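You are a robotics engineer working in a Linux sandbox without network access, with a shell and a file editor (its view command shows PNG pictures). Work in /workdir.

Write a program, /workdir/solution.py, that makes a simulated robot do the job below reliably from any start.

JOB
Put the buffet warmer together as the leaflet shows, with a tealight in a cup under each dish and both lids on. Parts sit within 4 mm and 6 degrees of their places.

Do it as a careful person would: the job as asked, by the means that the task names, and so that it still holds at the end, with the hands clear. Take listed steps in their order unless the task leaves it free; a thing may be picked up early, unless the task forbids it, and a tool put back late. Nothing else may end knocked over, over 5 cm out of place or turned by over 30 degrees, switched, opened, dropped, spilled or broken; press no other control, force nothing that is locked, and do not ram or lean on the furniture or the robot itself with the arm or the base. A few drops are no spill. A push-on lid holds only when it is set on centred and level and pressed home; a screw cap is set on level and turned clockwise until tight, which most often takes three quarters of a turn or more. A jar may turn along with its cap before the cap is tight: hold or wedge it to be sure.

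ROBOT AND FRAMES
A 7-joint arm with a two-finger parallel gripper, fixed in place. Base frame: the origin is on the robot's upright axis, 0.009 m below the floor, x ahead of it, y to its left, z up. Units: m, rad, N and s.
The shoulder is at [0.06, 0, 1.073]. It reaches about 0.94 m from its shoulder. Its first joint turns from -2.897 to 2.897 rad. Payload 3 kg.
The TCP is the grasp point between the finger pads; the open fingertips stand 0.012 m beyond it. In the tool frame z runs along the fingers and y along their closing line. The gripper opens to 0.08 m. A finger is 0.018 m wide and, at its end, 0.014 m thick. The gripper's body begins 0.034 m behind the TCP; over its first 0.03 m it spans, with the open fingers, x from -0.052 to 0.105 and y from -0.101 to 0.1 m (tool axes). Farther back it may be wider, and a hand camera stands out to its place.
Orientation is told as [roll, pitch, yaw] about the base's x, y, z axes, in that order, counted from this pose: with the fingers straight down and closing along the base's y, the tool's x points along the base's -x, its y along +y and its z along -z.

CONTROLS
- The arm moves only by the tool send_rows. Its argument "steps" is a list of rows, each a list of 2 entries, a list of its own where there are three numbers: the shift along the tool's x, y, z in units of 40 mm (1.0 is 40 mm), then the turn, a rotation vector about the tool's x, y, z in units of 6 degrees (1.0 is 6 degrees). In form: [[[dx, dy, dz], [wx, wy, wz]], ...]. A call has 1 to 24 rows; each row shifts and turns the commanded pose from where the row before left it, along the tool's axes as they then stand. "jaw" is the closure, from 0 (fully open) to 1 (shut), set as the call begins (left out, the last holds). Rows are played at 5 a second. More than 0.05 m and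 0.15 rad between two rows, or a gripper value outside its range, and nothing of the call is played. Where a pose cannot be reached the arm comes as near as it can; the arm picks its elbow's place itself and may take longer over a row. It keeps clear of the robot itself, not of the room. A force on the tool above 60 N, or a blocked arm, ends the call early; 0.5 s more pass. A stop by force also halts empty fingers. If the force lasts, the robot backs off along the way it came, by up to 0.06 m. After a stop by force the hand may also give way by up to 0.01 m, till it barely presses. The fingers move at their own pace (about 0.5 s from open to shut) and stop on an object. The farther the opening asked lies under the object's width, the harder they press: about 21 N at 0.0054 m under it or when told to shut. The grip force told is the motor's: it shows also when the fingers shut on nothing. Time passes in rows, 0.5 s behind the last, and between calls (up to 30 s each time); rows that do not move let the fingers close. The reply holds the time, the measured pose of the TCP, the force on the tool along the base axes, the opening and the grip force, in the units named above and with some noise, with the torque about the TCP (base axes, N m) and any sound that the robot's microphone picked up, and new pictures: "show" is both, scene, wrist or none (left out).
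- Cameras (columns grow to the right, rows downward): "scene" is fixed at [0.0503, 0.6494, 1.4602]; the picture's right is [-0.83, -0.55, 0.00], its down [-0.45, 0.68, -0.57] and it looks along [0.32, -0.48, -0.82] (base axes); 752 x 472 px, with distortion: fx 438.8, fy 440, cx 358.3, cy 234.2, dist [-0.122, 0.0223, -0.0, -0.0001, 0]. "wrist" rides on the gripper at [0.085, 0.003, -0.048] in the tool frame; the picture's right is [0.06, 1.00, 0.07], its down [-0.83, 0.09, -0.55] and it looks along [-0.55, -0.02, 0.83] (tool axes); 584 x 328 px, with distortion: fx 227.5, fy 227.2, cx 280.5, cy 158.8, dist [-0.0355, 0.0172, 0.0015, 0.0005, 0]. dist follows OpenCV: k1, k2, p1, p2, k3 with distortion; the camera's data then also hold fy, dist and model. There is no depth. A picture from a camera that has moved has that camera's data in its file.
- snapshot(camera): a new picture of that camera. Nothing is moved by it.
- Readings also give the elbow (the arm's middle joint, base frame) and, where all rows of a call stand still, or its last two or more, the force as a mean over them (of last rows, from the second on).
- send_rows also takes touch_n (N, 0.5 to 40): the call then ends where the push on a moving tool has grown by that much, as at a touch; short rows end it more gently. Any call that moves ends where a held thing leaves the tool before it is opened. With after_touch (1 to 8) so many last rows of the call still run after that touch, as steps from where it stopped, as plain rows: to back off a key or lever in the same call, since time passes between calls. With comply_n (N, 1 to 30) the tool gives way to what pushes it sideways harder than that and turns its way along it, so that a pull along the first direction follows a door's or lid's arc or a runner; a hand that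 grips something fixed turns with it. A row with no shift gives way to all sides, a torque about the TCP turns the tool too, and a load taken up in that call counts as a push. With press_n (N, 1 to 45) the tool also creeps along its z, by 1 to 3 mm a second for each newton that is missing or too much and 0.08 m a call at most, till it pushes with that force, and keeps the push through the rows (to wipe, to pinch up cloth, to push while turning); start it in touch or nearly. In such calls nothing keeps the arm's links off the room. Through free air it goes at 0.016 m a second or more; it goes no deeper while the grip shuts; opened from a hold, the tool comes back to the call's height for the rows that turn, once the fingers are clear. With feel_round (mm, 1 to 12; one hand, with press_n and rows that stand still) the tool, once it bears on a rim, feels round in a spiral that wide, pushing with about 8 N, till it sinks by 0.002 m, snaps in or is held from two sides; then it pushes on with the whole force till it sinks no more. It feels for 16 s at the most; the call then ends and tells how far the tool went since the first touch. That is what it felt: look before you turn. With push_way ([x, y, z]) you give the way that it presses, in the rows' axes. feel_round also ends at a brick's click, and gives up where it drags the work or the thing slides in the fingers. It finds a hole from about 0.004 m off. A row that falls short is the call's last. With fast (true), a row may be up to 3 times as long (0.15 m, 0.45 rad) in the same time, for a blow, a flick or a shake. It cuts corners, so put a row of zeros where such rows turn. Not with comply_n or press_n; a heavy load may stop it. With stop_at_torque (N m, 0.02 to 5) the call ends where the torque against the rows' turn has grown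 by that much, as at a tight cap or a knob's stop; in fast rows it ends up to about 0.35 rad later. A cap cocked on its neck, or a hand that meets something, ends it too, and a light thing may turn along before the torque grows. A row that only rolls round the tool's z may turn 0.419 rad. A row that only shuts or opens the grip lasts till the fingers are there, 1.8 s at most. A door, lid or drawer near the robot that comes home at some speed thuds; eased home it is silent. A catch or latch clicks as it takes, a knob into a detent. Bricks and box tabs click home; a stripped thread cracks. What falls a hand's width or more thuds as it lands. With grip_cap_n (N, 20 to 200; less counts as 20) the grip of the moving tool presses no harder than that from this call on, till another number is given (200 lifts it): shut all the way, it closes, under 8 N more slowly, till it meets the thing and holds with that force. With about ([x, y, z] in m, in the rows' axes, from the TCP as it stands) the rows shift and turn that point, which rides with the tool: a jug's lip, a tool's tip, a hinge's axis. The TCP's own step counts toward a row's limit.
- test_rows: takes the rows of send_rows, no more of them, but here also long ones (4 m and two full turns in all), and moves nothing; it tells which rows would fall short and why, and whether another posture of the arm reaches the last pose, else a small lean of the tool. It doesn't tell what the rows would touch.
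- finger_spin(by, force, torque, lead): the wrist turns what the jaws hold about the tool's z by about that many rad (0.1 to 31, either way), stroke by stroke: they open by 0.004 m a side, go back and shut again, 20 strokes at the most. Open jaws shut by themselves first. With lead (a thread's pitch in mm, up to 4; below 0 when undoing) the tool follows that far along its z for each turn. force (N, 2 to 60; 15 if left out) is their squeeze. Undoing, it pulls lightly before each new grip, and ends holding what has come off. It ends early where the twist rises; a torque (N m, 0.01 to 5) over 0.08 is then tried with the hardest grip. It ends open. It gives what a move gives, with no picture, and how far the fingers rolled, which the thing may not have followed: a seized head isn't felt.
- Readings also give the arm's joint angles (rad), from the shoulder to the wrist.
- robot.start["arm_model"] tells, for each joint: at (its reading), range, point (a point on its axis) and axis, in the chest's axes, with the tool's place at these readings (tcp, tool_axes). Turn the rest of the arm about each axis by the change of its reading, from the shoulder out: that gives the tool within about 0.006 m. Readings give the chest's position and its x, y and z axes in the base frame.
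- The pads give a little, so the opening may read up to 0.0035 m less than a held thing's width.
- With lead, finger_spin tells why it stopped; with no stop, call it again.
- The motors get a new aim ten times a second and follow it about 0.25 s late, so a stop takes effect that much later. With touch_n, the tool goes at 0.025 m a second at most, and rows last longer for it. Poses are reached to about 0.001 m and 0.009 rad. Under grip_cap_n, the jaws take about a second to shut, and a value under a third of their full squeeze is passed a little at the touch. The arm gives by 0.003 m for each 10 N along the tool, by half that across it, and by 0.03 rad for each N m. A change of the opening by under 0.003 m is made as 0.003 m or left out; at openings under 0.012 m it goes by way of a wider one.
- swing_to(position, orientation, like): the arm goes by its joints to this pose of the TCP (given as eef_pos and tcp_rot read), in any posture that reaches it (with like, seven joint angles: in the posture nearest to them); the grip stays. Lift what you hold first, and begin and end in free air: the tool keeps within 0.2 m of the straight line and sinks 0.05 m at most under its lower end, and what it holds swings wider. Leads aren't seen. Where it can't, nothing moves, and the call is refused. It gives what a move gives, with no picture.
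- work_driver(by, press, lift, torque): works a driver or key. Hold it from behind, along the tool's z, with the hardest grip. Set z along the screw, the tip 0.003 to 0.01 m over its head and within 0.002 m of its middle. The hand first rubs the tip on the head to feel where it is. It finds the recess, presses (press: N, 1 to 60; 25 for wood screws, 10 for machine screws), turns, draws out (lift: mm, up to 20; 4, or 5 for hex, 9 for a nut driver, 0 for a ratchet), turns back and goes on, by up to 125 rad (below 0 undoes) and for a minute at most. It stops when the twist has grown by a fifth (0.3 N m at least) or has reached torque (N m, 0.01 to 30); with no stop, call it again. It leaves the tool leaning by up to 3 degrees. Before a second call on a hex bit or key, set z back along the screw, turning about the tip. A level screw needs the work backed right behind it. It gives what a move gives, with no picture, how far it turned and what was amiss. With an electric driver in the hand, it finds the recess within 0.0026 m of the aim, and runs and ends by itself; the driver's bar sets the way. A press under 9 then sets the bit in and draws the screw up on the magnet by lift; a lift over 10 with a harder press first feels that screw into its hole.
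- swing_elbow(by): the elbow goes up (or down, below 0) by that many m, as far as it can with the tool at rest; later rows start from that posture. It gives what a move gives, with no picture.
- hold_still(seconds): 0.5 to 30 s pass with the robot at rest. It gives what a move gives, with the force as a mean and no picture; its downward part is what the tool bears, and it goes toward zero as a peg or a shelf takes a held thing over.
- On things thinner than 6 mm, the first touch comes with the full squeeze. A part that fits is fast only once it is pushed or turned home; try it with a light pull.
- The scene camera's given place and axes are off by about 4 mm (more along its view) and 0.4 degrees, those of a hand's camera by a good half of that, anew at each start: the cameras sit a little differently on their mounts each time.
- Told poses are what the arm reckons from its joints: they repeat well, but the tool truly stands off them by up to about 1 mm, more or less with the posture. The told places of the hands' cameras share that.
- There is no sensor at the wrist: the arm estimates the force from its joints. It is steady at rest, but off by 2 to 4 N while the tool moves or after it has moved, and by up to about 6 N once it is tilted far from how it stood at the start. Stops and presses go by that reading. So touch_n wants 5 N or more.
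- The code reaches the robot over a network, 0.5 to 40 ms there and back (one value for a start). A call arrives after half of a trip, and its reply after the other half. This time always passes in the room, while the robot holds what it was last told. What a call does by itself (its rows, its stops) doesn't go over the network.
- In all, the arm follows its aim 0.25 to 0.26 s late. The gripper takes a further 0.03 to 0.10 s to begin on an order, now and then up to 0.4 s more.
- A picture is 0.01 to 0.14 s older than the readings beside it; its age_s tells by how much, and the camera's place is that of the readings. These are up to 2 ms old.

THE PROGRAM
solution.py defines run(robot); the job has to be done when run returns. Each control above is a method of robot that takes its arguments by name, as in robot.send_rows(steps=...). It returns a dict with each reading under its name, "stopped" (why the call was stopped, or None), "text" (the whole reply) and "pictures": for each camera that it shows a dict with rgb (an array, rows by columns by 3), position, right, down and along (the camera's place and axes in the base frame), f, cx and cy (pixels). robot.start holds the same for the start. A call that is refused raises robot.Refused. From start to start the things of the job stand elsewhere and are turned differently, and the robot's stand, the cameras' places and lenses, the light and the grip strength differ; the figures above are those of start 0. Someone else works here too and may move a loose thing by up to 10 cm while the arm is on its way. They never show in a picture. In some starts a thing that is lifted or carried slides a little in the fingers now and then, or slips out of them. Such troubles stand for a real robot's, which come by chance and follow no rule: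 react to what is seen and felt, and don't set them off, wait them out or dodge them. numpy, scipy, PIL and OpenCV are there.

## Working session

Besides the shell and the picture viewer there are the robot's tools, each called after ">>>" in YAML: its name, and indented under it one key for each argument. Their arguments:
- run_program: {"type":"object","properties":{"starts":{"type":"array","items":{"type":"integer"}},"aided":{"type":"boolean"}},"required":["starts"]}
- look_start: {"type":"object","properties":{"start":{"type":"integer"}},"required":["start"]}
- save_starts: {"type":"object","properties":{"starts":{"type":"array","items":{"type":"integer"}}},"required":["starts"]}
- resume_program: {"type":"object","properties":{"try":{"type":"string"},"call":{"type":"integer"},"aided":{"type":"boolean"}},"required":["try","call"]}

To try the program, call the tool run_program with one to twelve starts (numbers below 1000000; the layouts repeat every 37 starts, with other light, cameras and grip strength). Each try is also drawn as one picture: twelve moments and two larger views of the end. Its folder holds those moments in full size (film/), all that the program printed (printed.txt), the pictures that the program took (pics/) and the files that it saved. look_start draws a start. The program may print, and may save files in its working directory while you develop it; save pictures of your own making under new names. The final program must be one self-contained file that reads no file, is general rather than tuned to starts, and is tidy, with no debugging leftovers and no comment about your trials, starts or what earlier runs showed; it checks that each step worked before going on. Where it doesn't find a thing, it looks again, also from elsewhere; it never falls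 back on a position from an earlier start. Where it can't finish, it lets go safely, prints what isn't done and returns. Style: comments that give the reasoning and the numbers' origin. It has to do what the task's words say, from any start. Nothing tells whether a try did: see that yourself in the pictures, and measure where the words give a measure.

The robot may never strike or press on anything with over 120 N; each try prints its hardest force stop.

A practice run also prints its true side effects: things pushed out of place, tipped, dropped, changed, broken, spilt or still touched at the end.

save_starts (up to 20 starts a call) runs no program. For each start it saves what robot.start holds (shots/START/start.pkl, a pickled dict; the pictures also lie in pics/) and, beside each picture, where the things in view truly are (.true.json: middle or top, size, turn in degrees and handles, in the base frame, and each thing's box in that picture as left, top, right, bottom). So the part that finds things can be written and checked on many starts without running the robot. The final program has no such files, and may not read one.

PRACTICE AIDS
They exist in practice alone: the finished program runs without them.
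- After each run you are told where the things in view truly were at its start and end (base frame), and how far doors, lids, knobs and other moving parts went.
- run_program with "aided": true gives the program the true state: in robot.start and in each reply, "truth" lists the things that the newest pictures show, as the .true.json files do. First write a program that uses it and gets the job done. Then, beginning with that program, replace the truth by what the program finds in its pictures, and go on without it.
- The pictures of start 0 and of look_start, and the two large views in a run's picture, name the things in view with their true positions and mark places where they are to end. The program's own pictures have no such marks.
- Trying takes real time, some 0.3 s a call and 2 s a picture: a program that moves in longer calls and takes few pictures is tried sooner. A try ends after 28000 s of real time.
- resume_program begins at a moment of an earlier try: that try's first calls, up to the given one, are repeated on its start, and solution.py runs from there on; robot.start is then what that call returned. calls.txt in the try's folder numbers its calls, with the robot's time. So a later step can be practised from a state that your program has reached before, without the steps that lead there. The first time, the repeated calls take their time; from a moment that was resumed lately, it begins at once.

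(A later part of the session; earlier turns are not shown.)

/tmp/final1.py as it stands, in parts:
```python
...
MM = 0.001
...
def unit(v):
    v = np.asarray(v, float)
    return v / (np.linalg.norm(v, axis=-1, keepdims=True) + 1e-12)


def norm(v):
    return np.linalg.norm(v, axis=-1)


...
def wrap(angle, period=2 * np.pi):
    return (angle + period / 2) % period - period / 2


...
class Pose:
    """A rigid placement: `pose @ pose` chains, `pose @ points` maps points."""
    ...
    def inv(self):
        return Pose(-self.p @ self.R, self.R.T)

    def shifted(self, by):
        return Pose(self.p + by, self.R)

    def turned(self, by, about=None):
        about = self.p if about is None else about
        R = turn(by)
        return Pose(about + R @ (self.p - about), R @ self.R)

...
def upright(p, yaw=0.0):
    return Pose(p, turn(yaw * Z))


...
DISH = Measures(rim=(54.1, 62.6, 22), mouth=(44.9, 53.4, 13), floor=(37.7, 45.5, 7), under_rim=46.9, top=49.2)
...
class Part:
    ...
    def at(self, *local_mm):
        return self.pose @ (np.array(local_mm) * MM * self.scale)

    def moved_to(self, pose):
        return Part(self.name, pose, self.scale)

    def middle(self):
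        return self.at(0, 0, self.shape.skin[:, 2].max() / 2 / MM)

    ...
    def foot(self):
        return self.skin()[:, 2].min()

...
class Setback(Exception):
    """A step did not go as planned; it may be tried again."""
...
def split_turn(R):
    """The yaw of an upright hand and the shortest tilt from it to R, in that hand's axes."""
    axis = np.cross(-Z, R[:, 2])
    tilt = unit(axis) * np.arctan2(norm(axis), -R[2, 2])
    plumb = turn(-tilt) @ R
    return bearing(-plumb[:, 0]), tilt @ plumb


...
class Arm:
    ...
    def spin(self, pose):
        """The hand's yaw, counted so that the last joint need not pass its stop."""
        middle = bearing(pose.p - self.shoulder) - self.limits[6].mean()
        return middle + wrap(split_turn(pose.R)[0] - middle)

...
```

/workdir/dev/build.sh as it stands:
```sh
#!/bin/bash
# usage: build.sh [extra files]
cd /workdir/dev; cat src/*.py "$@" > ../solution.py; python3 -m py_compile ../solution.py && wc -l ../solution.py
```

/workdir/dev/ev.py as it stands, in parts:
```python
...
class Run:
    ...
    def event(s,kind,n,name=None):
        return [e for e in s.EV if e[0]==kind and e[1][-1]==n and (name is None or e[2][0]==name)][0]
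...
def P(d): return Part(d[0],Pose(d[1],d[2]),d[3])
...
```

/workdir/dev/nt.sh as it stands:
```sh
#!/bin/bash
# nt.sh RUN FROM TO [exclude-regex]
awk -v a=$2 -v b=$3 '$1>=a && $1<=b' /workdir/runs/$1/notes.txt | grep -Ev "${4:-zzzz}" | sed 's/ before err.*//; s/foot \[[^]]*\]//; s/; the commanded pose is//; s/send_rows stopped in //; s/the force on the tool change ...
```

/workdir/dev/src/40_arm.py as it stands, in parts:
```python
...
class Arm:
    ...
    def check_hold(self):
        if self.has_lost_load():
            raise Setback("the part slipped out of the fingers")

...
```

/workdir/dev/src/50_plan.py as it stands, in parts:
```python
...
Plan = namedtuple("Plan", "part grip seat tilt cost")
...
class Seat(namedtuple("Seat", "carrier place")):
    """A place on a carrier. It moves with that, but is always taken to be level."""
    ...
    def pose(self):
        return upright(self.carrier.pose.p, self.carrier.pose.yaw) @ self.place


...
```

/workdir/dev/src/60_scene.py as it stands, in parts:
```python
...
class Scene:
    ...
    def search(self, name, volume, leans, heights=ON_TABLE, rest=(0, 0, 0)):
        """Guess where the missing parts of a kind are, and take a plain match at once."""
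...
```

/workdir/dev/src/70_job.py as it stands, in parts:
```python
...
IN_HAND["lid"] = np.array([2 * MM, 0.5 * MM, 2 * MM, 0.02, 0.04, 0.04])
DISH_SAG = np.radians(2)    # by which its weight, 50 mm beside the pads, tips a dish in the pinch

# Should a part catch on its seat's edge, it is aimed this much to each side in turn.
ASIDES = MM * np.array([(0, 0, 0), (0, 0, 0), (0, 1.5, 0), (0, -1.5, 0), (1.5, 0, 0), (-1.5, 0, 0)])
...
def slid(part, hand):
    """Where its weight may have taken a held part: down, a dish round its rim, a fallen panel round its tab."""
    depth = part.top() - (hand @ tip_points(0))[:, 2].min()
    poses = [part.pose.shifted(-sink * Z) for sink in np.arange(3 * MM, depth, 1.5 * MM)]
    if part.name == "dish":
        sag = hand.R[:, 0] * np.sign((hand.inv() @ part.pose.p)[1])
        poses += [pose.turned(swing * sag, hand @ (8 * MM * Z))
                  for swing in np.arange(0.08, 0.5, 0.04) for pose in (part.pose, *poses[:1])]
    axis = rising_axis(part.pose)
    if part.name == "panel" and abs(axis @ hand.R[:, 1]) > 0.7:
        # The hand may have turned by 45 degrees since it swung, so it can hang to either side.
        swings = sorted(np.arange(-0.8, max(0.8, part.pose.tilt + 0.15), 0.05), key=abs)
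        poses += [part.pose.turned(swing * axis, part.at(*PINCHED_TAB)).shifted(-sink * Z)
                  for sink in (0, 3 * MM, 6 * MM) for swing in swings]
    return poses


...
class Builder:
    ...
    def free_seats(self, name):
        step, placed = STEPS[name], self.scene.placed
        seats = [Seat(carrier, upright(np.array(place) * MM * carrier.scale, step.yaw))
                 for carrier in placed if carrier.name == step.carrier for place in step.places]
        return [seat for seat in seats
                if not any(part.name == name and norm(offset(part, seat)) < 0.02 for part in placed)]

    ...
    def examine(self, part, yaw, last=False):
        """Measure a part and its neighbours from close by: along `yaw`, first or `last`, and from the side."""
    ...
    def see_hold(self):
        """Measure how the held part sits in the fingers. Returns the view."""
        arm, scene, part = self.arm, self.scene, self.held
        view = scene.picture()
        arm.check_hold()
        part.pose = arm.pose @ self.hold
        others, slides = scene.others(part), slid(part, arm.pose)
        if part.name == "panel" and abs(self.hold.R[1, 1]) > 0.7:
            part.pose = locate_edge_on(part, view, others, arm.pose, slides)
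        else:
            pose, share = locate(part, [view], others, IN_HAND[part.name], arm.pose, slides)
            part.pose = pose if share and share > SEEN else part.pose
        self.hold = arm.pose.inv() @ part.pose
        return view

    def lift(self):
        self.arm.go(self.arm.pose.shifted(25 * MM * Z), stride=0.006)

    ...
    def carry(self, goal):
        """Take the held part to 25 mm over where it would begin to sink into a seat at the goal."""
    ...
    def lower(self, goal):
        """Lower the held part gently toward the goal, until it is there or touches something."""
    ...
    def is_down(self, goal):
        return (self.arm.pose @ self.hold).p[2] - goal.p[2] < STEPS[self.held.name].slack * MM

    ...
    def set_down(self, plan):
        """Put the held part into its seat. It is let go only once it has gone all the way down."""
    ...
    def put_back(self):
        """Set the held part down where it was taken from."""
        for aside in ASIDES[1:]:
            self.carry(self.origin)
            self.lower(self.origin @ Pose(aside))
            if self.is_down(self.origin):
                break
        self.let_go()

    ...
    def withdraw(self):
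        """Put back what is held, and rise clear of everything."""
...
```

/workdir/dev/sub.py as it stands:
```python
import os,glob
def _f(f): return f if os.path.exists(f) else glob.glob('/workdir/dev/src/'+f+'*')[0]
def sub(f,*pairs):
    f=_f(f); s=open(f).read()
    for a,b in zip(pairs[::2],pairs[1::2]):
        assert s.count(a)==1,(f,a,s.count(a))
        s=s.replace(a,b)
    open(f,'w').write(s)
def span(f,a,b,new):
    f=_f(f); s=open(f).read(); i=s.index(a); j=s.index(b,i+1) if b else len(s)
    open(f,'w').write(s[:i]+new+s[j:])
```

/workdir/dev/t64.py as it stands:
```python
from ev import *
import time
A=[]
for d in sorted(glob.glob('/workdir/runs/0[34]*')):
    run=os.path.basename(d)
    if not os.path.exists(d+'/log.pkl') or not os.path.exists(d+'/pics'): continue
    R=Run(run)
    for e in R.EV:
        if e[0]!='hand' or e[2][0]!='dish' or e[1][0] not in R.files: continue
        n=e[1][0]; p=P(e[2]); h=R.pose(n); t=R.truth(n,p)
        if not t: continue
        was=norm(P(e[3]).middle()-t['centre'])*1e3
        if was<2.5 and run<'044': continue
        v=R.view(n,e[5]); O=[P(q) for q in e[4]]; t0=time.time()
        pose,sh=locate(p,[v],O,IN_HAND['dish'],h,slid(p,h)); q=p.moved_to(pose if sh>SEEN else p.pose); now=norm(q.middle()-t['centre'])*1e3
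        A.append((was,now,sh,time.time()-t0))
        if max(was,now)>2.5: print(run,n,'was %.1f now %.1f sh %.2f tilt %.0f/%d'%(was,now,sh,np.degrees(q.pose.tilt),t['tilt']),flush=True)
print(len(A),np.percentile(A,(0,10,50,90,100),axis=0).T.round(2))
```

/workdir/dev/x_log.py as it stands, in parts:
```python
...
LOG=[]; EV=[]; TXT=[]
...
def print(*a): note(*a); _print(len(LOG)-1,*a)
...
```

View /workdir/view/ev.png

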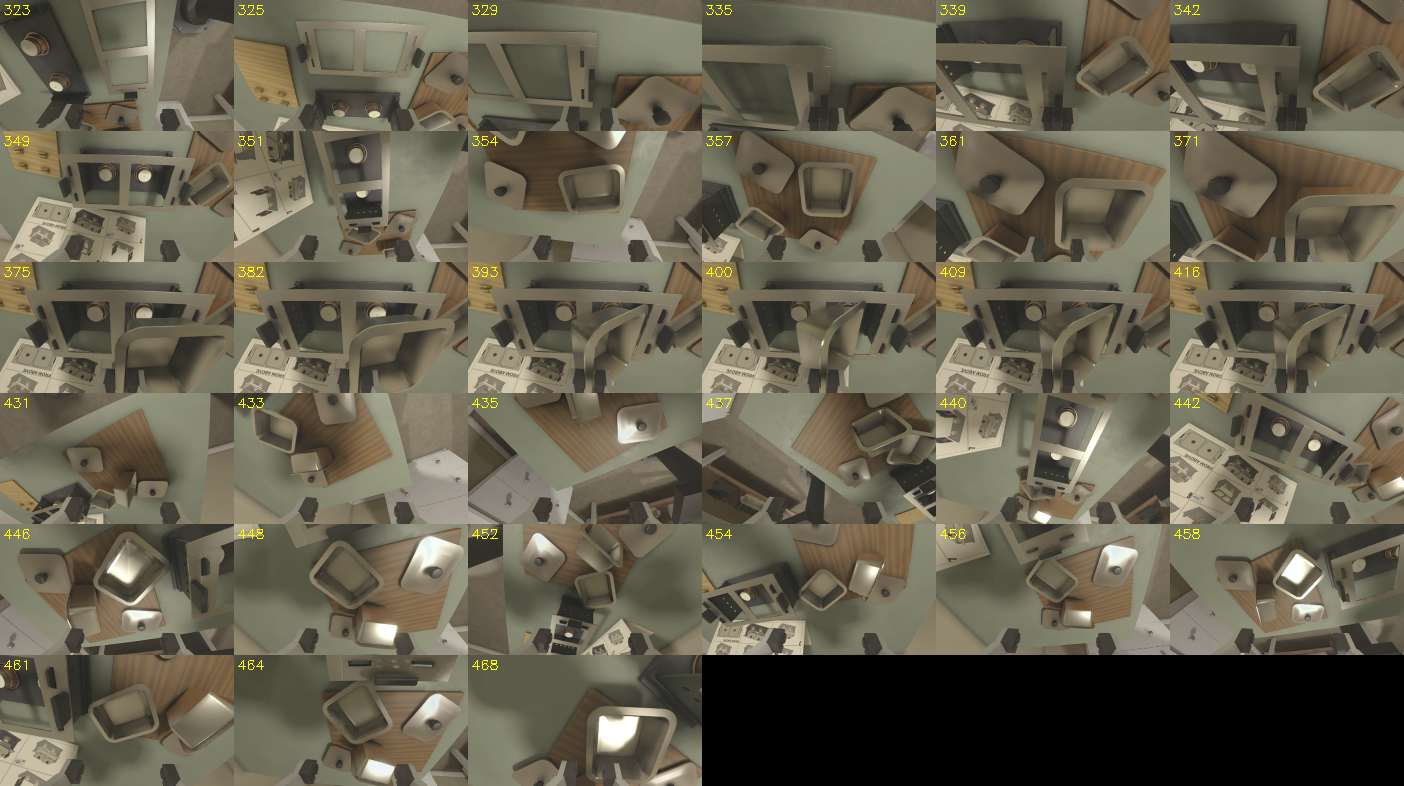

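```bash
cd /workdir/dev; cat > /tmp/e.py <<'E'
from sub import sub
sub('70','''        sag = hand.R[:, 0] * np.sign((hand.inv() @ part.pose.p)[1])
        poses += [pose.turned(swing * sag, hand @ (8 * MM * Z))
                  for swing in np.arange(0.08, 0.5, 0.04) for pose in (part.pose, *poses[:1])]
''','''        across = hand.R[:, 1] * np.sign((hand.inv() @ part.at(0, 0, DISH.top))[1])
        # Hanging freely, it would have swung by 1.1 rad.
        poses += [pose.turned(swing * np.cross(Z, across), hand @ (8 * MM * Z))
                  for swing in np.arange(0.08, 1.4 - part.pose.tilt, 0.04) for pose in (part.pose, *poses[:1])]
''','''DISH_SAG = np.radians(2)    # by which its weight, 50 mm beside the pads, tips a dish in the pinch
''','''DISH_SAG = np.radians(2)    # by which its weight, 50 mm beside the pads, tips a dish in the pinch
MOST_ROLL = 0.33            # at which one end of the gripper's body has come down to the pads' height
''','''        self.hold = arm.pose.inv() @ part.pose
        return view
''','''        self.hold = arm.pose.inv() @ part.pose
        if part.name == "dish" and abs(self.hold.R[1, 2]) > np.sin(MOST_ROLL):
            raise Setback("the dish has swung down in the fingers")
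        return view
''','''        """Set the held part down where it was taken from."""
        for aside in ASIDES[1:]:
            self.carry(self.origin)
            self.lower(self.origin @ Pose(aside))
            if self.is_down(self.origin):
                break
''','''        """Set the held part down where it was taken from. A dish that has swung tips the rest of the way itself."""
        part, closing = self.held.moved_to(self.origin), self.origin.R @ self.hold.R[1]
        roll = np.arcsin(closing[2])
        goal = part.pose.turned((roll - np.clip(roll, -MOST_ROLL, MOST_ROLL)) * unit(np.cross(Z, closing)))
        goal = goal.shifted((part.foot() - part.moved_to(goal).foot()) * Z)
        for aside in ASIDES[1:]:
            self.carry(goal)
            self.lower(goal @ Pose(aside))
            if self.is_down(goal):
                break
''')
E
PYTHONPATH=. python3 /tmp/e.py; cat mkresume.py; cat h_all.py h_one.py; ./nt.sh 049_start23 0 600 | grep -n "PICK\|in hand dish" | cut -c1-140 | tail -12; python3 t64.py | tail -22 | grep -v "^049"
```

```text
# usage: mkresume.py RUN CALL [extra python appended in the hook]  -> x_resume.py ; state is that of the last event at or before CALL
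from ev import *
import base64,zlib,types
def state(run,call,first=None):
    R=Run(first or run); e=R.EV[0]; ns=sorted(R.files)[1:12]; V=[R.view(n,e[5]) for n in ns]
    Sc=Scene(types.SimpleNamespace(shoulder=np.array([.06,0,1.07]))); Sc.add(P(e[2])); Sc.loose=[P(d) for d in e[4]]; Sc.scale=Sc.base.scale; Sc.table=Sc.base.pose.p[2]
    Sc.find_fixtures(Sc.whole_table(V)); parts=[e[2]]+e[4]; spot=None
    for v in Run(run).EV:
        if v[0] in('track','hand') and v[1][-1]<=call: parts=[v[3]]+v[4]; spot=None
        if v[0]=='stock' and v[1]-1<=call: parts=v[3]+v[4]; spot=v[2][0]
    start={k:v for k,v in R.LOG[0][2].items() if k not in('truth','text')}
    return dict(start=start,parts=parts,fixtures=[(p.name,p.pose.p,p.pose.R,p.scale) for p in Sc.fixtures],error=e[5],table=Sc.table,spot=spot)
RESTORE='''
def restore(robot,ST):
    now=robot.start; robot.start=ST['start']; b=Builder(robot); b.arm.take(now); s=b.scene
    mk=lambda d:Part(d[0],Pose(d[1],d[2]),d[3])
    for d in sorted(ST['parts'],key=lambda d:d[0]!='base'): s.add(mk(d))
    s.fixtures=[mk(d) for d in ST['fixtures']]; s.mount.error=ST['error']; s.table=ST['table']; s.scale=s.base.scale
    for name in STEPS:
        for p in list(s.loose):
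            if p.name==name: b.accept(p)
    b.spot=s.base.middle() if ST['spot'] is None else ST['spot']
    return b
'''
exec(RESTORE)
if __name__=='__main__':
    ST=state(sys.argv[1],int(sys.argv[2]),*sys.argv[3:])
    open('x_resume.py','w').write('\nimport base64,zlib\nST=pickle.loads(zlib.decompress(base64.b64decode(%r)))\n'%base64.b64encode(zlib.compress(pickle.dumps(ST)))+RESTORE+'''
def run(robot):
    spy=Spy(robot); b=restore(spy,ST); s=b.scene
    EV.append(('survey',[0],dump(s.base),dump(s.base),[dump(q) for q in s.loose],s.mount.error))
    try: hook(b); judge(spy)
    except Exception: _print(traceback.format_exc()[-700:])
    pickle.dump((LOG,EV),open('log.pkl','wb')); open('notes.txt','w').write('\\n'.join(TXT)+'\\n')
def upto(b,last,most=5):
    global MOST_SETBACKS; MOST_SETBACKS=most
    old=b.lacking; names=list(STEPS)[:list(STEPS).index(last)+1]
    b.lacking=lambda:{k:v for k,v in old().items() if k in names or sys._getframe(1).f_code.co_name in ("is_crooked","straighten")}
    b.build(); b.withdraw()
''')
def hook(b): upto(b,'lid')
def hook(b): b.add_one('panel')
53:201 PICK panel cost 0.08 [0.0,0.0,75.9] lean [0. 0. 0.] q [ 0.1   0.8   0.    1.55 -0.06  0.79 -0.09] ('base',0)
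58:228 PICK panel cost 0.98 [-9.3,0.0,88.0] lean [0. 0. 0.] q [ 0.09  0.75  0.    1.61 -0.06  0.78 -0.1 ] ('base',0)
63:258 PICK panel cost 0.14 [0.0,0.0,75.9] lean [0. 0. 0.] q [-0.14  0.9   0.    1.35 -0.    0.9   1.4 ] ('base',0)
74:297 PICK frame cost 0.01 [126.0,0.0,17.6] lean [0. 0. 0.] q [0.5  0.57 0.   2.23 0.   0.34 0.31] ('base',0)
92:339 PICK dish cost 0.01 [-44.5,0.0,50.4] lean [0. 0. 0.] q [0.76 0.77 0.   1.68 0.   0.69 0.36] ('frame',0)
95:348   in hand dish [0.4,0.6,-0.2] [ 3.5 -0.6  0. ]  0.0118 err [-0.0,1.1,0.7] tilt 5.7/6
96:352   in hand dish [-0.1,-0.4,-0.2] [ 0.3 -0.  -0. ]  0.0118 err [0.5,0.2,0.7] tilt 5.2/5
102:372 PICK dish cost 0.07 [44.5,0.0,50.4] lean [0. 0. 0.] q [0.58 1.18 0.   0.9  0.   1.06 1.02] ('frame',0)
105:381   in hand dish [0.2,0.5,-0.9] [-3.9 -0.5 -0. ]  0.0115 err [0.6,0.2,0.3] tilt 6.2/6
106:385   in hand dish [-0.1,-0.2,-0.1] [-0.4  0.1 -0. ]  0.0115 err [0.5,0.9,0.3] tilt 5.7/6
113:402 PICK lid cost 0.01 [0.0,0.0,28.7] lean [0. 0. 0.] q [ 0.64  0.67  0.    1.94  0.    0.52 -0.36] ('dish',0)
125:438 PICK lid cost 2.96 [0.0,0.0,31.7] lean [ 0. 40.  0.] q [ 0.69  1.46  0.    0.69 -0.44  0.33 -2.56] ('dish',0)
031_start80 355 was 3.3 now 1.8 sh 0.56 tilt 8/8
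036_start122 359 was 2.8 now 2.8 sh 0.92 tilt 2/2
036_start90 327 was 2.9 now 2.9 sh 0.92 tilt 1/1
036_start90 331 was 2.9 now 2.9 sh 0.92 tilt 4/4
044_start127 369 was 3.2 now 3.2 sh 0.75 tilt 3/3
044_start127 402 was 3.8 now 3.8 sh 0.74 tilt 3/2
044_start127 406 was 7.1 now 3.4 sh 0.69 tilt 7/7
044_start127 416 was 4.8 now 4.8 sh 0.89 tilt 2/2
044_start154 317 was 2.7 now 2.7 sh 0.85 tilt 2/4
047_start157 371 was 5.6 now 5.6 sh 0.88 tilt 3/6
047_start157 376 was 3.5 now 3.5 sh 0.80 tilt 6/9
047_start165 366 was 2.9 now 1.2 sh 0.85 tilt 8/8
124 [[0.08 0.48 1.05 3.29 9.69]
 [0.08 0.44 1.01 2.36 5.65]
 [0.56 0.74 0.82 0.89 0.94]
 [0.01 0.02 1.09 1.2  1.23]]
```

```bash
cd /workdir/dev; python3 mkresume.py 049_start23 352; cat > /tmp/m.py <<'E'
from ev import *
R=Run('049_start23'); e=R.event('hand',348); h=R.pose(348).inv()@P(e[3]).pose
o=[P(e[3]).pose for e in R.EV if e[0]=='track' and e[2][0]=='dish' and 339<e[1][-1]<348][-1]
open('h_swung.py','w').write('''
def hook(b):
    d=b.held=min((p for p in b.scene.parts if p.name=='dish'),key=lambda p:norm(p.middle()-b.arm.pose.p))
    b.hold=Pose(%r,%r); b.origin=Pose(%r,%r); b.arm.load_width=.012; b.spot=b.origin.p; d.pose=b.arm.pose@b.hold
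    c,pl=min(b.free_seats('dish'),key=lambda s:norm(s.pose.p-d.pose.p))
    seat=min((Seat(c,pl@upright((0,0,0),y)) for y in (0,np.pi)),key=lambda s:abs(wrap(s.pose.yaw-d.pose.yaw)))
    try: b.set_down(Plan(d,None,seat,np.zeros(3),0))
    except Setback as why: print(why)
    b.withdraw(); b.examine(d,b.arm.spin(b.arm.pose))
'''%(h.p.tolist(),h.R.tolist(),o.p.tolist(),o.R.tolist()))
E
PYTHONPATH=. python3 /tmp/m.py; ./build.sh x_log.py x_resume.py h_swung.py
```

```text
2255 ../solution.pyTraceback (most recent call last):
  File "/tmp/m.py", line 1, in <module>
    from ev import *
  File "/workdir/dev/ev.py", line 1, in <module>
    from lib import *
  File "/workdir/dev/lib.py", line 4, in <module>
    for f in sorted(glob.glob(D+'/src/*.py')): exec(compile(open(f).read(),f,'exec'),S.__dict__)
                                               ~~~~^^^^^^^^^^^^^^^^^^^^^^^^^^^^^^^^^^^^^^^^^^^^^
  File "/workdir/dev/src/00_head.py", line 16, in <module>
    import cv2
ModuleNotFoundError: No module named 'cv2'
cat: h_swung.py: No such file or directory
```

>>> resume_program:
  try: "048_start23"
  call: 393
  aided: true

```text
start 23: the program ran to its end; ended at 671 s after 0 calls; force stops 0; side effects: none; picture: runs/050_start23/film.png
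truly, at the start (base frame, m): warmer base middle [0.737, 0.169, 0.746], turned -77.0 degrees; top frame middle [0.554, 0.133, 0.748], turned -79.0 degrees; side panel middle [0.724, -0.095, 0.792], turned 81.0 degrees; burner cup middle [0.598, -0.088, 0.749], turned 63.0 degrees; tealight middle [0.683, -0.093, 0.752], turned -84.0 degrees; small steel dish middle [0.536, 0.505, 0.765], turned 113.0 degrees; small steel lid middle [0.74, 0.567, 0.757], turned 167.0 degrees; side panel middle [0.787, -0.105, 0.792], turned 92.0 degrees; burner cup middle [0.65, -0.231, 0.741], turned -133.0 degrees; tealight middle [0.653, -0.167, 0.752], turned -41.0 degrees; small steel dish middle [0.701, 0.39, 0.765], turned 65.0 degrees; small steel lid middle [0.552, 0.367, 0.757], turned 167.0 degrees; slotted board middle [0.694, -0.108, 0.745], turned -88.0 degrees
truly, at the end (base frame, m): warmer base middle [0.737, 0.169, 0.746], turned -77.0 degrees; top frame middle [0.736, 0.17, 0.847], turned -77.0 degrees; side panel middle [0.762, 0.059, 0.793], turned 13.0 degrees; burner cup middle [0.749, 0.118, 0.75], turned 75.0 degrees; tealight middle [0.724, 0.221, 0.757], turned -106.0 degrees; small steel dish middle [0.662, 0.479, 0.791], turned 171.0 degrees; small steel lid middle [0.74, 0.567, 0.757], turned 167.0 degrees; side panel middle [0.711, 0.279, 0.793], turned -167.0 degrees; burner cup middle [0.724, 0.221, 0.75], turned -35.0 degrees; tealight middle [0.75, 0.118, 0.757], turned -32.0 degrees; small steel dish middle [0.722, 0.377, 0.765], turned 45.0 degrees; small steel lid middle [0.552, 0.367, 0.757], turned 167.0 degrees; serving board middle [0.625, 0.466, 0.738], turned -76.0 degrees
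Traceback (most recent call last):
  File "solution.py", line 2248, in run
    try: hook(b); judge(spy)
         ^^^^
NameError: name 'hook' is not defined
```

```bash
cd /workdir/dev; cp /tmp/m.py t66.py; python3 t66.py; ./build.sh x_log.py x_resume.py h_swung.py; awk '{d=$2-p; p=$2; if($1>=325&&$1<=395) printf "%d:%.1f ",$1,d}' ../runs/048_start23/calls.txt; python3 - <<'E'
from ev import *
R=Run('049_start23'); print([(n,os.path.basename(f)[:3]) for n,f in R.files.items() if 330<n<360])
E
```

```text
2264 ../solution.py
325:0.9 326:1.8 327:1.9 328:1.7 329:1.0 330:2.0 331:3.8 332:1.5 333:1.0 334:1.7 335:2.4 336:0.9 337:1.7 338:1.2 339:0.9 340:1.8 341:1.0 342:0.9 343:1.0 344:0.9 345:0.9 346:2.3 347:1.0 348:1.7 349:1.2 350:0.9 351:1.7 352:1.0 353:1.3 354:0.9 355:1.8 356:0.9 357:1.0 358:1.8 359:0.9 360:0.9 361:1.0 362:1.5 363:0.9 364:1.7 365:1.0 366:1.7 367:1.0 368:1.4 369:1.0 370:1.7 371:0.9 372:1.0 373:1.8 374:0.9 375:0.9 376:1.3 377:1.0 378:1.7 379:1.0 380:3.5 381:1.2 382:1.5 383:0.9 384:2.0 385:0.9 386:1.0 387:3.3 388:1.0 389:3.3 390:1.0 391:2.9 392:1.0 393:5.9 394:4.2 395:0.9 [(332, '375'), (334, '377'), (337, '380'), (339, '383'), (343, '387'), (348, '392'), (352, '396')]
```

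>>> resume_program:
  try: "048_start23"
  call: 349
  aided: true

```text
start 23: the program ran to its end; ended at 623 s after 13 calls; force stops 0; side effects: warmer dish0 was dropped, not set down; picture: runs/051_start23/film.png
truly, at the start (base frame, m): warmer base middle [0.737, 0.169, 0.746], turned -77.0 degrees; top frame middle [0.554, 0.133, 0.748], turned -79.0 degrees; side panel middle [0.724, -0.095, 0.792], turned 81.0 degrees; burner cup middle [0.598, -0.088, 0.749], turned 63.0 degrees; tealight middle [0.683, -0.093, 0.752], turned -84.0 degrees; small steel dish middle [0.536, 0.505, 0.765], turned 113.0 degrees; small steel lid middle [0.74, 0.567, 0.757], turned 167.0 degrees; side panel middle [0.787, -0.105, 0.792], turned 92.0 degrees; burner cup middle [0.65, -0.231, 0.741], turned -133.0 degrees; tealight middle [0.653, -0.167, 0.752], turned -41.0 degrees; small steel dish middle [0.701, 0.39, 0.765], turned 65.0 degrees; small steel lid middle [0.552, 0.367, 0.757], turned 167.0 degrees; slotted board middle [0.694, -0.108, 0.745], turned -88.0 degrees
truly, at the end (base frame, m): warmer base middle [0.737, 0.169, 0.746], turned -77.0 degrees; top frame middle [0.737, 0.166, 0.847], turned -77.0 degrees; side panel middle [0.762, 0.057, 0.793], turned 13.0 degrees; burner cup middle [0.749, 0.118, 0.75], turned 75.0 degrees; tealight middle [0.724, 0.221, 0.757], turned -106.0 degrees; small steel dish middle [0.749, 0.113, 0.816], turned 104.0 degrees; small steel lid middle [0.74, 0.567, 0.757], turned 167.0 degrees; side panel middle [0.711, 0.278, 0.793], turned -167.0 degrees; burner cup middle [0.724, 0.221, 0.75], turned -35.0 degrees; tealight middle [0.75, 0.118, 0.757], turned -32.0 degrees; small steel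 dish middle [0.701, 0.39, 0.765], turned 65.0 degrees; small steel lid middle [0.552, 0.367, 0.757], turned 167.0 degrees; buffet warmer leaflet middle [0.998, 0.092, 0.867], turned -88.0 degrees; slotted board middle [0.695, -0.109, 0.745], turned -88.0 degrees; serving board middle [0.625, 0.466, 0.738], turned -76.0 degrees
2 the dish has swung down in the fingers
Traceback (most recent call last):
  File "solution.py", line 2248, in run
    try: hook(b); judge(spy)
         ~~~~^^^
  File "solution.py", line 2264, in hook
    b.withdraw(); b.examine(d,b.arm.spin(b.arm.pose))
                  ~~~~~~~~~^^^^^^^^^^^^^^^^^^^^^^^^^^
  File "solution.py", line 1804, in examine
    self.review(views)
    ~~~~~~~~~~~^^^^^^^
  File "solution.py", line 1794, in review
    raise Setback(f"a {gone.name} is not where it should be")
<run_path>.Setback: a dish is not where it should be
```

>>> resume_program:
  try: "048_start23"
  call: 333
  aided: true

```text
start 23: the program ran to its end; ended at 611 s after 18 calls; force stops 0; side effects: none; picture: runs/052_start23/film.png
truly, at the start (base frame, m): warmer base middle [0.737, 0.169, 0.746], turned -77.0 degrees; top frame middle [0.554, 0.133, 0.748], turned -79.0 degrees; side panel middle [0.724, -0.095, 0.792], turned 81.0 degrees; burner cup middle [0.598, -0.088, 0.749], turned 63.0 degrees; tealight middle [0.683, -0.093, 0.752], turned -84.0 degrees; small steel dish middle [0.536, 0.505, 0.765], turned 113.0 degrees; small steel lid middle [0.74, 0.567, 0.757], turned 167.0 degrees; side panel middle [0.787, -0.105, 0.792], turned 92.0 degrees; burner cup middle [0.65, -0.231, 0.741], turned -133.0 degrees; tealight middle [0.653, -0.167, 0.752], turned -41.0 degrees; small steel dish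 middle [0.701, 0.39, 0.765], turned 65.0 degrees; small steel lid middle [0.552, 0.367, 0.757], turned 167.0 degrees; slotted board middle [0.694, -0.108, 0.745], turned -88.0 degrees
truly, at the end (base frame, m): warmer base middle [0.737, 0.169, 0.746], turned -77.0 degrees; top frame middle [0.738, 0.166, 0.847], turned -77.0 degrees; side panel middle [0.762, 0.057, 0.793], turned 13.0 degrees; burner cup middle [0.749, 0.118, 0.75], turned 75.0 degrees; tealight middle [0.724, 0.221, 0.757], turned -106.0 degrees; small steel dish middle [0.75, 0.116, 0.816], turned 104.0 degrees; small steel lid middle [0.74, 0.567, 0.757], turned 167.0 degrees; side panel middle [0.711, 0.278, 0.793], turned -167.0 degrees; burner cup middle [0.724, 0.221, 0.75], turned -35.0 degrees; tealight middle [0.75, 0.118, 0.757], turned -32.0 degrees; small steel dish middle [0.701, 0.39, 0.765], turned 65.0 degrees; small steel lid middle [0.552, 0.367, 0.757], turned 167.0 degrees; buffet warmer leaflet middle [0.998, 0.092, 0.867], turned -88.0 degrees; slotted board middle [0.695, -0.109, 0.745], turned -88.0 degrees; serving board middle [0.625, 0.466, 0.738], turned -76.0 degrees
7 the dish has swung down in the fingers
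Traceback (most recent call last):
  File "solution.py", line 2248, in run
    try: hook(b); judge(spy)
         ~~~~^^^
  File "solution.py", line 2264, in hook
    b.withdraw(); b.examine(d,b.arm.spin(b.arm.pose))
                  ~~~~~~~~~^^^^^^^^^^^^^^^^^^^^^^^^^^
  File "solution.py", line 1804, in examine
    self.review(views)
    ~~~~~~~~~~~^^^^^^^
  File "solution.py", line 1794, in review
    raise Setback(f"a {gone.name} is not where it should be")
<run_path>.Setback: a dish is not where it should be
```

```bash
cd /workdir/dev; ./nt.sh 051_start23 0 100 | cut -c1-170; echo; ./nt.sh 052_start23 0 100 | cut -c1-170
```

```text
  0   seat cup [-0.9,0.1,0.1] tilt 0.0 yaw -89.3
  0   seat cup [-0.9,-0.3,-0.0] tilt 0.0 yaw 2.8
  0   seat tealight [-0.2,-0.3,0.1] tilt 0.0 yaw 1.3
  0   seat tealight [0.3,0.4,0.0] tilt 0.0 yaw 58.9
  0   seat panel [-0.1,0.5,0.1] tilt 0.2 yaw 0.2
  0   seat panel [-1.0,0.3,0.1] tilt 0.7 yaw -0.4
  0   seat frame [-0.4,-0.1,0.1] tilt 0.0 yaw 0.1
  2 the dish has swung down in the fingers
 13 track cup 2 0.14 [0.0,0.0,0.0] err [0.2,0.8,-0.3] tilt 0.0/0
 13 track tealight 2 0.00 [0.0,0.0,0.0] err [-1.0,0.5,0.0] tilt 0.0/0
 13 track frame 2 0.87 [0.2,-4.8,0.0] err [0.5,0.0,-0.1] tilt 0.0/0
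 13 track dish 2 0.30 [0.0,0.0,0.0] err [-14.3,71.4,109.0] tilt 58.6/0

  0   seat cup [-0.9,0.1,0.1] tilt 0.0 yaw -89.3
  0   seat cup [-0.9,-0.3,-0.0] tilt 0.0 yaw 2.8
  0   seat tealight [-0.2,-0.3,0.1] tilt 0.0 yaw 1.3
  0   seat tealight [0.3,0.4,0.0] tilt 0.0 yaw 58.9
  0   seat panel [-0.1,0.5,0.1] tilt 0.2 yaw 0.2
  0   seat panel [-1.0,0.3,0.1] tilt 0.7 yaw -0.4
  0   seat frame [-0.4,-0.1,0.1] tilt 0.0 yaw 0.1
  1   in hand dish [-0.2,0.1,-1.3] [1.3 0.4 0. ]  0.0115 err [0.8,1.3,0.5] tilt 6.2/6
  1 track frame 1 0.94 [0.2,0.1,0.1] err [0.6,1.0,-0.1] tilt 0.0/0
  3    row 10: touch [0.7352,0.1811,0.886] [-2.6,-0.6,2.5] 0.0115
  4   down False [0.0,0.3,35.5] [-2.5,1.5,2.1]
  7 the dish has swung down in the fingers
 18 track cup 2 0.05 [0.0,0.0,0.0] err [0.2,0.8,-0.3] tilt 0.0/0
 18 track tealight 2 0.00 [0.0,0.0,0.0] err [-1.0,0.5,0.0] tilt 0.0/0
 18 track frame 2 0.87 [0.6,-3.8,0.0] err [0.1,1.2,-0.1] tilt 0.0/0
 18 track dish 2 0.32 [0.0,0.0,0.0] err [-15.9,68.9,110.4] tilt 57.5/0
```

```bash
cd /workdir/dev; cat > t67.py <<'E'
from ev import *
for a in sys.argv[1:]:
    run,i,j=a.split(':'); R=Run(run); print(run)
    for n in range(int(i),min(int(j),len(R.LOG))):
        nm,k,r=R.LOG[n]; h=R.pose(n); T=[t for t in r.get('truth') or [] if t['name']=='small steel dish' and norm(t['centre']-h.p)<.12] if r['pictures'] else []
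        print(n,'%.1f'%r['clock'],len(k.get('steps',[])),h.p.round(4),np.degrees(split_turn(h.R)[1][:2]).round(1),r['contact_force'],r['gripper_width'],r['grasp_force'],(r['stopped'] or '')[:50],[(t['tilt'],((h.inv()@t['centre'])*1e3).round()) for t in T])
E
python3 t67.py 051_start23:0:7 052_start23:0:12 049_start25:341:350
```

```text
051_start23
0 605.4 0 [0.737  0.176  0.9204] [-1.3  0.2] [-1.4, -0.3, 0.0] 0.0096 23.7  []
1 606.3 2 [0.7359 0.1794 0.9188] [-1.   0.7] [-0.1, -1.0, 0.8] 0.0096 24.2  []
2 607.2 2 [0.7358 0.1804 0.9196] [-1.4  0.6] [-0.6, 2.0, 1.4] 0.0078 23.5  [(59, array([ 0.,  3., 55.]))]
3 609.6 4 [0.7358 0.1793 0.9812] [-1.1  0.7] [-1.6, -0.3, -1.1] 0.0022 23.5  []
4 610.5 2 [0.7357 0.1794 0.9817] [-1.1  0.7] [-1.7, 0.6, -0.5] 0.0022 24.0  []
5 612.1 3 [0.7359 0.1794 0.9818] [-1.2  0.7] [-1.6, 0.5, 0.5] 0.0799 0.0  []
6 613.0 2 [0.7359 0.1796 1.0169] [-1.2  0.6] [-2.5, -0.4, 1.1] 0.0799 0.0  []
052_start23
0 583.9 0 [0.7356 0.1797 0.9203] [-0.7  0.4] [1.1, -0.2, -0.9] 0.0115 24.5  [(6, array([ 1., 40., 33.]))]
1 584.8 2 [0.7356 0.1797 0.9203] [-0.7  0.4] [1.1, -0.1, -0.9] 0.0115 24.3  [(6, array([ 1., 40., 33.]))]
2 587.5 2 [0.7355 0.1796 0.8991] [-1.3  0.2] [-0.3, -1.2, -0.2] 0.0115 23.5  []
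3 589.9 24 [0.7352 0.1811 0.886 ] [-1.4  0.2] [-2.6, -0.6, 2.5] 0.0115 23.9 stopped in row 10: the force on the tool changed b []
4 590.9 2 [0.7354 0.1799 0.887 ] [-1.4  0.2] [-2.5, 1.5, 2.1] 0.0115 23.5  []
5 592.6 6 [0.7353 0.1808 0.9118] [-1.5  0.3] [-2.6, 1.7, 0.0] 0.0081 23.8  []
6 593.7 3 [0.7361 0.1789 0.9202] [-1.3  0.5] [-1.9, 2.3, 0.3] 0.0078 24.0  []
7 594.7 2 [0.7361 0.1791 0.9202] [-1.3  0.6] [-1.9, 1.9, 0.4] 0.0078 23.6  [(58, array([ 0.,  4., 54.]))]
8 597.0 4 [0.7357 0.1789 0.9827] [-1.2  0.7] [-2.0, 0.7, -0.7] 0.0022 23.4  []
9 598.0 2 [0.7357 0.1789 0.9826] [-1.3  0.7] [-2.0, 0.7, -0.6] 0.0022 24.2  []
10 599.5 3 [0.7357 0.179  0.9827] [-1.3  0.6] [-2.0, 0.7, 0.5] 0.0799 0.2  []
11 600.5 2 [0.7358 0.1792 1.0181] [-1.3  0.6] [-1.2, -2.0, 1.1] 0.0799 0.0  []
049_start25
341 609.0 6 [0.2344 0.725  0.7913] [0.  0.5] [0.1, -0.1, 0.1] 0.0265 0.0  []
342 610.9 6 [0.2344 0.7251 0.7921] [0.3 0.4] [0.4, 0.9, 1.7] 0.012 48.0  []
343 612.7 6 [0.2336 0.725  0.8161] [-0.3  0.3] [0.3, -0.4, -2.4] 0.0118 48.2  []
344 613.6 2 [0.2336 0.7251 0.8161] [-0.3  0.3] [0.3, -0.5, -2.4] 0.0118 48.7  [(4, array([  1., -43.,  31.]))]
345 615.7 7 [0.2339 0.725  0.942 ] [-0.3  0.3] [0.2, 0.8, -1.7] 0.0118 47.9  []
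346 620.1 19 [0.5033 0.3655 0.9417] [0. 0.] [0.4, 0.5, -1.5] 0.0113 48.3  []
347 621.8 2 [0.5037 0.3657 0.9193] [ 0.  -0.1] [0.8, -1.3, -1.2] 0.0113 48.2  []
348 622.7 2 [0.5036 0.3657 0.9193] [ 0.  -0.1] [0.9, -1.2, -1.1] 0.0113 48.6  [(12, array([ -0., -39.,  40.]))]
349 624.5 2 [0.5015 0.3653 0.8969] [-0.4 -0.3] [1.0, 1.5, 0.5] 0.0113 47.5  []
```

```bash
cd /workdir/dev; sed -n '1,26p' src/10_shapes.py | grep -n "DISH\|FRAME\|LID" ; sed -n '/def dish_shape/,/return shape/p' src/10_shapes.py; cat > t68.py <<'E'
import glob,re,os
for d in sorted(glob.glob('/workdir/runs/04[479]*'))+sorted(glob.glob('/workdir/runs/03[16]*')):
    L=open(d+'/notes.txt').read().split('\n'); cur=None; out=[]
    for l in L:
        if 'PICK' in l: cur='PICK dish' in l; out+=['|'+('x' if abs(float(re.search(r'\[([-\d.]+)',l).group(1)))>1 else 'y')] if cur else []
        elif cur and 'held' in l: out.append('%.0fN'%float(l.split()[3]))
        elif cur and 'in hand' in l: out.append('t'+re.search(r'tilt [\d.]+/(\d+)',l).group(1) if 'tilt' in l else 't?')
        elif cur and 'down ' in l: out.append(('ok' if 'True' in l else 'NO')+'%.0f'%float(re.search(r', ([-\d.]+)\]',l).group(1)))
    print(os.path.basename(d),' '.join(out))
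E
python3 t68.py
```

```text
12:FRAME = Measures(half=(140, 70), top=2)
16:DISH = Measures(rim=(54.1, 62.6, 22), mouth=(44.9, 53.4, 13), floor=(37.7, 45.5, 7), under_rim=46.9, top=49.2)
17:LID = Measures(rim=(52.15, 60.6, 20.2), skirt=(43, 51.5, 12), under_rim=7.5, top=8.5)
def dish_shape():
    shape = Shape("dish", np.pi)
    under, rim = shape.prism(rounded(*DISH.rim), DISH.under_rim, DISH.top)
    shape.loop(rim)
    shape.loop(under[::-1], face=-Z, kind=SILHOUETTE)
    foot, mouth = at_height(rounded(*DISH.floor), 0), at_height(rounded(*DISH.mouth), DISH.top)
    shape.loop(mouth, hole=True)
    shape.solid(foot, mouth)
    shape.loop(foot[::-1], face=-Z, kind=SILHOUETTE)
    return shape
044_start126 |x 40N t4 t5 ok0 |x 40N t4 t5 ok1
044_start127 |y 39N t2 t3 ok0 |y 39N t2 t7 NO38 t2 ok1
044_start128 |x 24N t5 t5 ok0 |x 24N t5 t4 ok0
044_start129 |x 58N t3 t4 ok2 |x 58N t3 t4 ok-0
044_start130 |x 63N t0 t4 ok0 |x 63N t1 t5 ok1
044_start148 |x 33N t3 t6 ok1 |x 32N t1 t5 ok1Traceback (most recent call last):
  File "/workdir/dev/t68.py", line 6, in <module>
    elif cur and 'held' in l: out.append('%.0fN'%float(l.split()[3]))
                                                 ~~~~~^^^^^^^^^^^^^^
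ValueError: could not convert string to float: 'in'
```

```bash
cd /workdir/dev; sed -i "s/'held' in l:/'  held ' in l:/" t68.py; python3 t68.py | sed 's/_start/_/' | tail -n +7 | awk 'NF>1' | paste - - 
```

```text
044_149 |x 32N t4 t6 ok1 |y 32N t3 |y 32N t9 t4 ok1	044_150 |x 52N t4 t5 ok0 |x 52N t4 t5 ok1
044_151 |x 47N t3 t5 ok1 |y 46N t2 t4 ok0	044_152 |x 39N t3 t5 ok0 |x 39N t3 t5 ok0
044_153 |x 59N t1 t5 ok0 |x 58N t1 t4 ok1	044_154 |x 51N t3 t5 ok0 |x 52N t7 t4 ok2
047_155 |x 30N t2 t4 ok1 |x 30N t3 t5 ok0	047_156 |x 22N t4 t4 ok-0 |x 22N t3 t4 ok-0
047_157 |x 57N t6 t7 ok0 |x 57N t6 t9 ok4	047_158 |x 54N t1 t5 ok0 |x 54N t2 t5 ok0
047_159 |x 43N t4 t5 ok0 |x 43N t4 t4 ok0	047_160 |x 50N t3 t5 ok0 |x 50N t4 t6 ok1
047_161 |x 38N t2 t5 ok0 |x |y 38N t3 t4 ok0	047_162 |x 56N t4 t5 ok0 |x 56N t4 t5 ok-0
047_163 |x 26N t6 t6 ok0 |x 26N t4 t4 ok1	047_164 |y 49N t1 t4 ok-0 |y 50N t0 t5 ok2
047_165 |x 40N t0 t8 ok3 |x 40N t0 t4 ok1	047_166 |x 58N t6 t6 ok1 |x 58N t4 t5 ok1
049_23 |x 24N t6 t5 ok-0 |x 24N t6 t6 ok0	049_25 |x 48N t4 t12 NO42 t13 NO42 t13 NO42 t13 NO42 t12 NO42 t13 NO43 ok6 |x 48N t4 t4 ok0 |x 48N t4 t8 ok0
049_26 |x 30N t1 t4 ok2 |x 30N t1 t5 ok1	031_76 |x 38N t0 t4 ok1 |x 38N t1 t4 ok0
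031_77 |x 27N t2 t5 ok0 |y 27N t4 t6 ok2	031_78 |x 54N t6 t5 ok-0 |x 54N t6 t5 ok0
031_79 |x 63N t5 t5 ok0 |x 63N t5 t5 ok0	031_80 |x 39N t6 t5 ok0 |x 39N t8 t8 ok1
031_82 |x 45N t2 t4 ok1 |x 45N t3 t4 ok1	031_83 |x 64N t6 t5 ok0 |x 64N t5 |x 64N t5 |x 64N t5 t9 ok0
031_84 |x 27N t0 t5 ok1 |x 27N t0 t9 ok1	031_85 |x 65N t3 t4 ok-0 |x 65N t3 t5 ok1
031_86 |x 43N t3 t5 ok0 |x 43N t2 t4 ok0	031_87 |x 54N t3 t4 ok1 |x 54N t3 t4 ok-0
036_115 |x 53N t4 t6 ok1 |x 53N t5 t4 ok0	036_117 |x 44N t4 t6 ok0 |x 44N t7 t4 ok0
036_118 |x 24N t0 |x 24N t1 t5 ok1	036_120 |x 58N t4 t5 ok0 |x 58N t4 t9 ok0
036_121 |x 62N t3 t5 ok0 |x 62N t5 t5 ok0	036_122 |x 51N t0 t4 ok0 |x 51N t2 t4 ok1
036_123 |x 27N t0 t4 ok1 |x 27N t0 t4 ok1	036_124 |x 34N t1 t4 ok0 |x 34N t0 t4 ok0
036_125 |x 50N t3 t4 ok0 |x 50N t3 t4 ok0	036_51 |x 57N t3 t5 ok0 |x 57N t3 t4 ok0
036_90 |y 33N t1 t3 ok0 |y 33N t1 t4 ok0	
```

```bash
cd /workdir/dev; cat > t69.py <<'E'
from ev import *
for d in sorted(glob.glob('/workdir/runs/0[2-5]*')):
    if not os.path.exists(d+'/notes.txt'): continue
    L=open(d+'/notes.txt').read().split('\n'); cur=None; R=None
    for l in L:
        if 'PICK' in l: cur=l.split()[2]
        if '  held ' in l: w=l.split()[2:4]
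        if 'slipped out' in l:
            R=R or Run(os.path.basename(d)); n=int(l.split()[0]); print(os.path.basename(d).replace('start',''),cur,*w,[R.LOG[k][2]['gripper_width'] for k in (n,min(n+1,len(R.LOG)-1))],end=' | ')
E
python3 t69.py; echo; grep -h -A4 "PICK panel" ../runs/047*/notes.txt | grep "  held" | awk '{printf "%s/%s ",$3,$4}'; ls ../runs/051_start23/film
```

```text
020_15 cup 0.0441 47.8 [0.0, 0.0] | 020_37 dish 0.013 28.8 [0.0, 0.0] | 020_42 frame 0.0075 22.3 [0.0, 0.0] | 020_53 cup 0.0451 39.9 [0.0, 0.0] | 020_53 dish 0.0123 40.1 [0.0, 0.0] | 020_55 cup 0.0441 31.8 [0.0, 0.0] | 028_41 lid 0.0215 61.0 [0.0, 0.0] | 028_45 cup 0.0435 23.8 [0.0044, 0.0044] | 028_45 panel 0.0194 24.1 [0.0, 0.0] | 028_45 panel 0.0194 24.2 [0.0, 0.0] | 028_45 panel 0.0194 23.6 [0.0, 0.0] | 028_45 panel 0.0194 23.0 [0.0, 0.0] | 028_45 panel 0.0194 23.8 [0.0, 0.0] | 028_45 panel 0.0197 23.5 [0.0, 0.0] | 028_45 panel 0.0194 24.5 [0.0, 0.0] | 028_45 panel 0.0194 23.6 [0.0, 0.0] | 028_45 frame 0.0075 23.5 [0.0, 0.0] | 028_74 cup 0.0466 41.6 [0.0, 0.0] | 028_74 tealight 0.0366 22.5 [0.0111, 0.0004] | 031_78 cup 0.0042 54.1 [0.0, 0.0] | 031_81 panel 0.0027 66.5 [0.0, 0.0] | 031_83 dish 0.0126 64.2 [0.0, 0.0] | 031_83 dish 0.0126 63.9 [0.0, 0.0] | 031_85 cup 0.0458 64.7 [0.0, 0.0] | 031_86 lid 0.022 43.0 [0.0, 0.0] | 031_86 lid 0.022 43.5 [0.0, 0.0] | 031_87 panel 0.0029 52.7 [0.0, 0.0] | 033_111 cup 0.0469 26.3 [0.0, 0.0] | 033_111 panel 0.0028 25.8 [0.0, 0.0] | 033_88 cup 0.0445 61.0 [0.0, 0.0] | 033_88 dish 0.012 61.0 [0.0, 0.0] | 033_89 tealight 0.0342 21.4 [0.0076, 0.0] | 033_89 panel 0.0028 52.2 [0.0, 0.0] | 033_89 lid 0.0207 52.3 [0.0, 0.0] | 033_93 cup 0.0431 49.0 [0.0, 0.0] | 033_93 panel 0.0019 49.1 [0.0, 0.0] | 035_93 panel 0.0192 49.2 [0.0, 0.0] | 036_118 dish 0.0121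 23.9 [0.0, 0.0] | 036_119 tealight 0.034 27.6 [0.0, 0.0] | 036_119 panel 0.0027 26.7 [0.0, 0.0] | 036_119 panel 0.0197 26.3 [0.0, 0.0] | 036_119 panel 0.0197 27.2 [0.0, 0.0] | 036_119 panel 0.0194 26.6 [0.0, 0.0] | 036_119 panel 0.0194 27.1 [0.0, 0.0] | 036_120 panel 0.0029 57.7 [0.0, 0.0] | 036_121 cup 0.0434 62.1 [0.0, 0.0] | 036_121 cup 0.0422 62.1 [0.0, 0.0] | 036_121 cup 0.004 61.9 [0.0012, 0.0012] | 039_119 panel 0.0194 27.0 [0.0, 0.0] | 039_119 panel 0.0197 26.9 [0.0, 0.0] | 039_119 panel 0.0197 26.7 [0.0, 0.0] | 040_119 panel 0.0194 26.9 [0.0, 0.0] | 040_119 panel 0.0218 26.9 [0.0, 0.0] | 044_128 cup 0.0443 24.4 [0.0, 0.0] | 044_128 cup 0.0443 24.3 [0.0, 0.0] | 044_129 panel 0.0029 58.1 [0.0, 0.0] | 044_149 cup 0.0442 32.0 [0.0, 0.0] | 044_149 dish 0.0122 32.5 [0.0, 0.0] | 044_151 cup 0.0468 46.8 [0.0, 0.0] | 044_152 cup 0.0458 38.8 [0.0, 0.0] | 046_119 panel 0.0197 27.1 [0.0, 0.0] | 046_119 panel 0.0197 27.2 [0.0, 0.0] | 049_25 panel 0.0028 47.7 [0.0, 0.0] | 
0.0029/29.7 0.0029/29.8 0.0027/22.1 0.0027/21.9 0.003/57.4 0.003/56.9 0.0023/57.4 0.003/56.9 0.0027/53.9 0.0027/54.4 0.003/42.9 0.0029/42.5 0.0029/42.8 0.0029/50.2 0.0031/49.6 0.0029/50.5 0.0023/49.8 0.0029/49.6 0.0029/49.8 0.0029/38.3 0.0029/38.2 0.0029/55.4 0.0029/56.3 0.0029/56.0 0.0029/26.4 0.0029/26.2 0.0029/25.6 0.003/49.2 0.003/49.1 0.003/48.9 0.003/48.8 0.0028/39.8 0.0028/40.7 0.0028/39.7 0.0029/57.4 0.0029/58.3 0.0029/58.0 0.0029/58.0 00_0s.png
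01_26s.png
02_53s.png
03_100s.png
04_126s.png
05_160s.png
06_214s.png
07_271s.png
08_341s.png
09_423s.png
10_524s.png
11_623s.png
```

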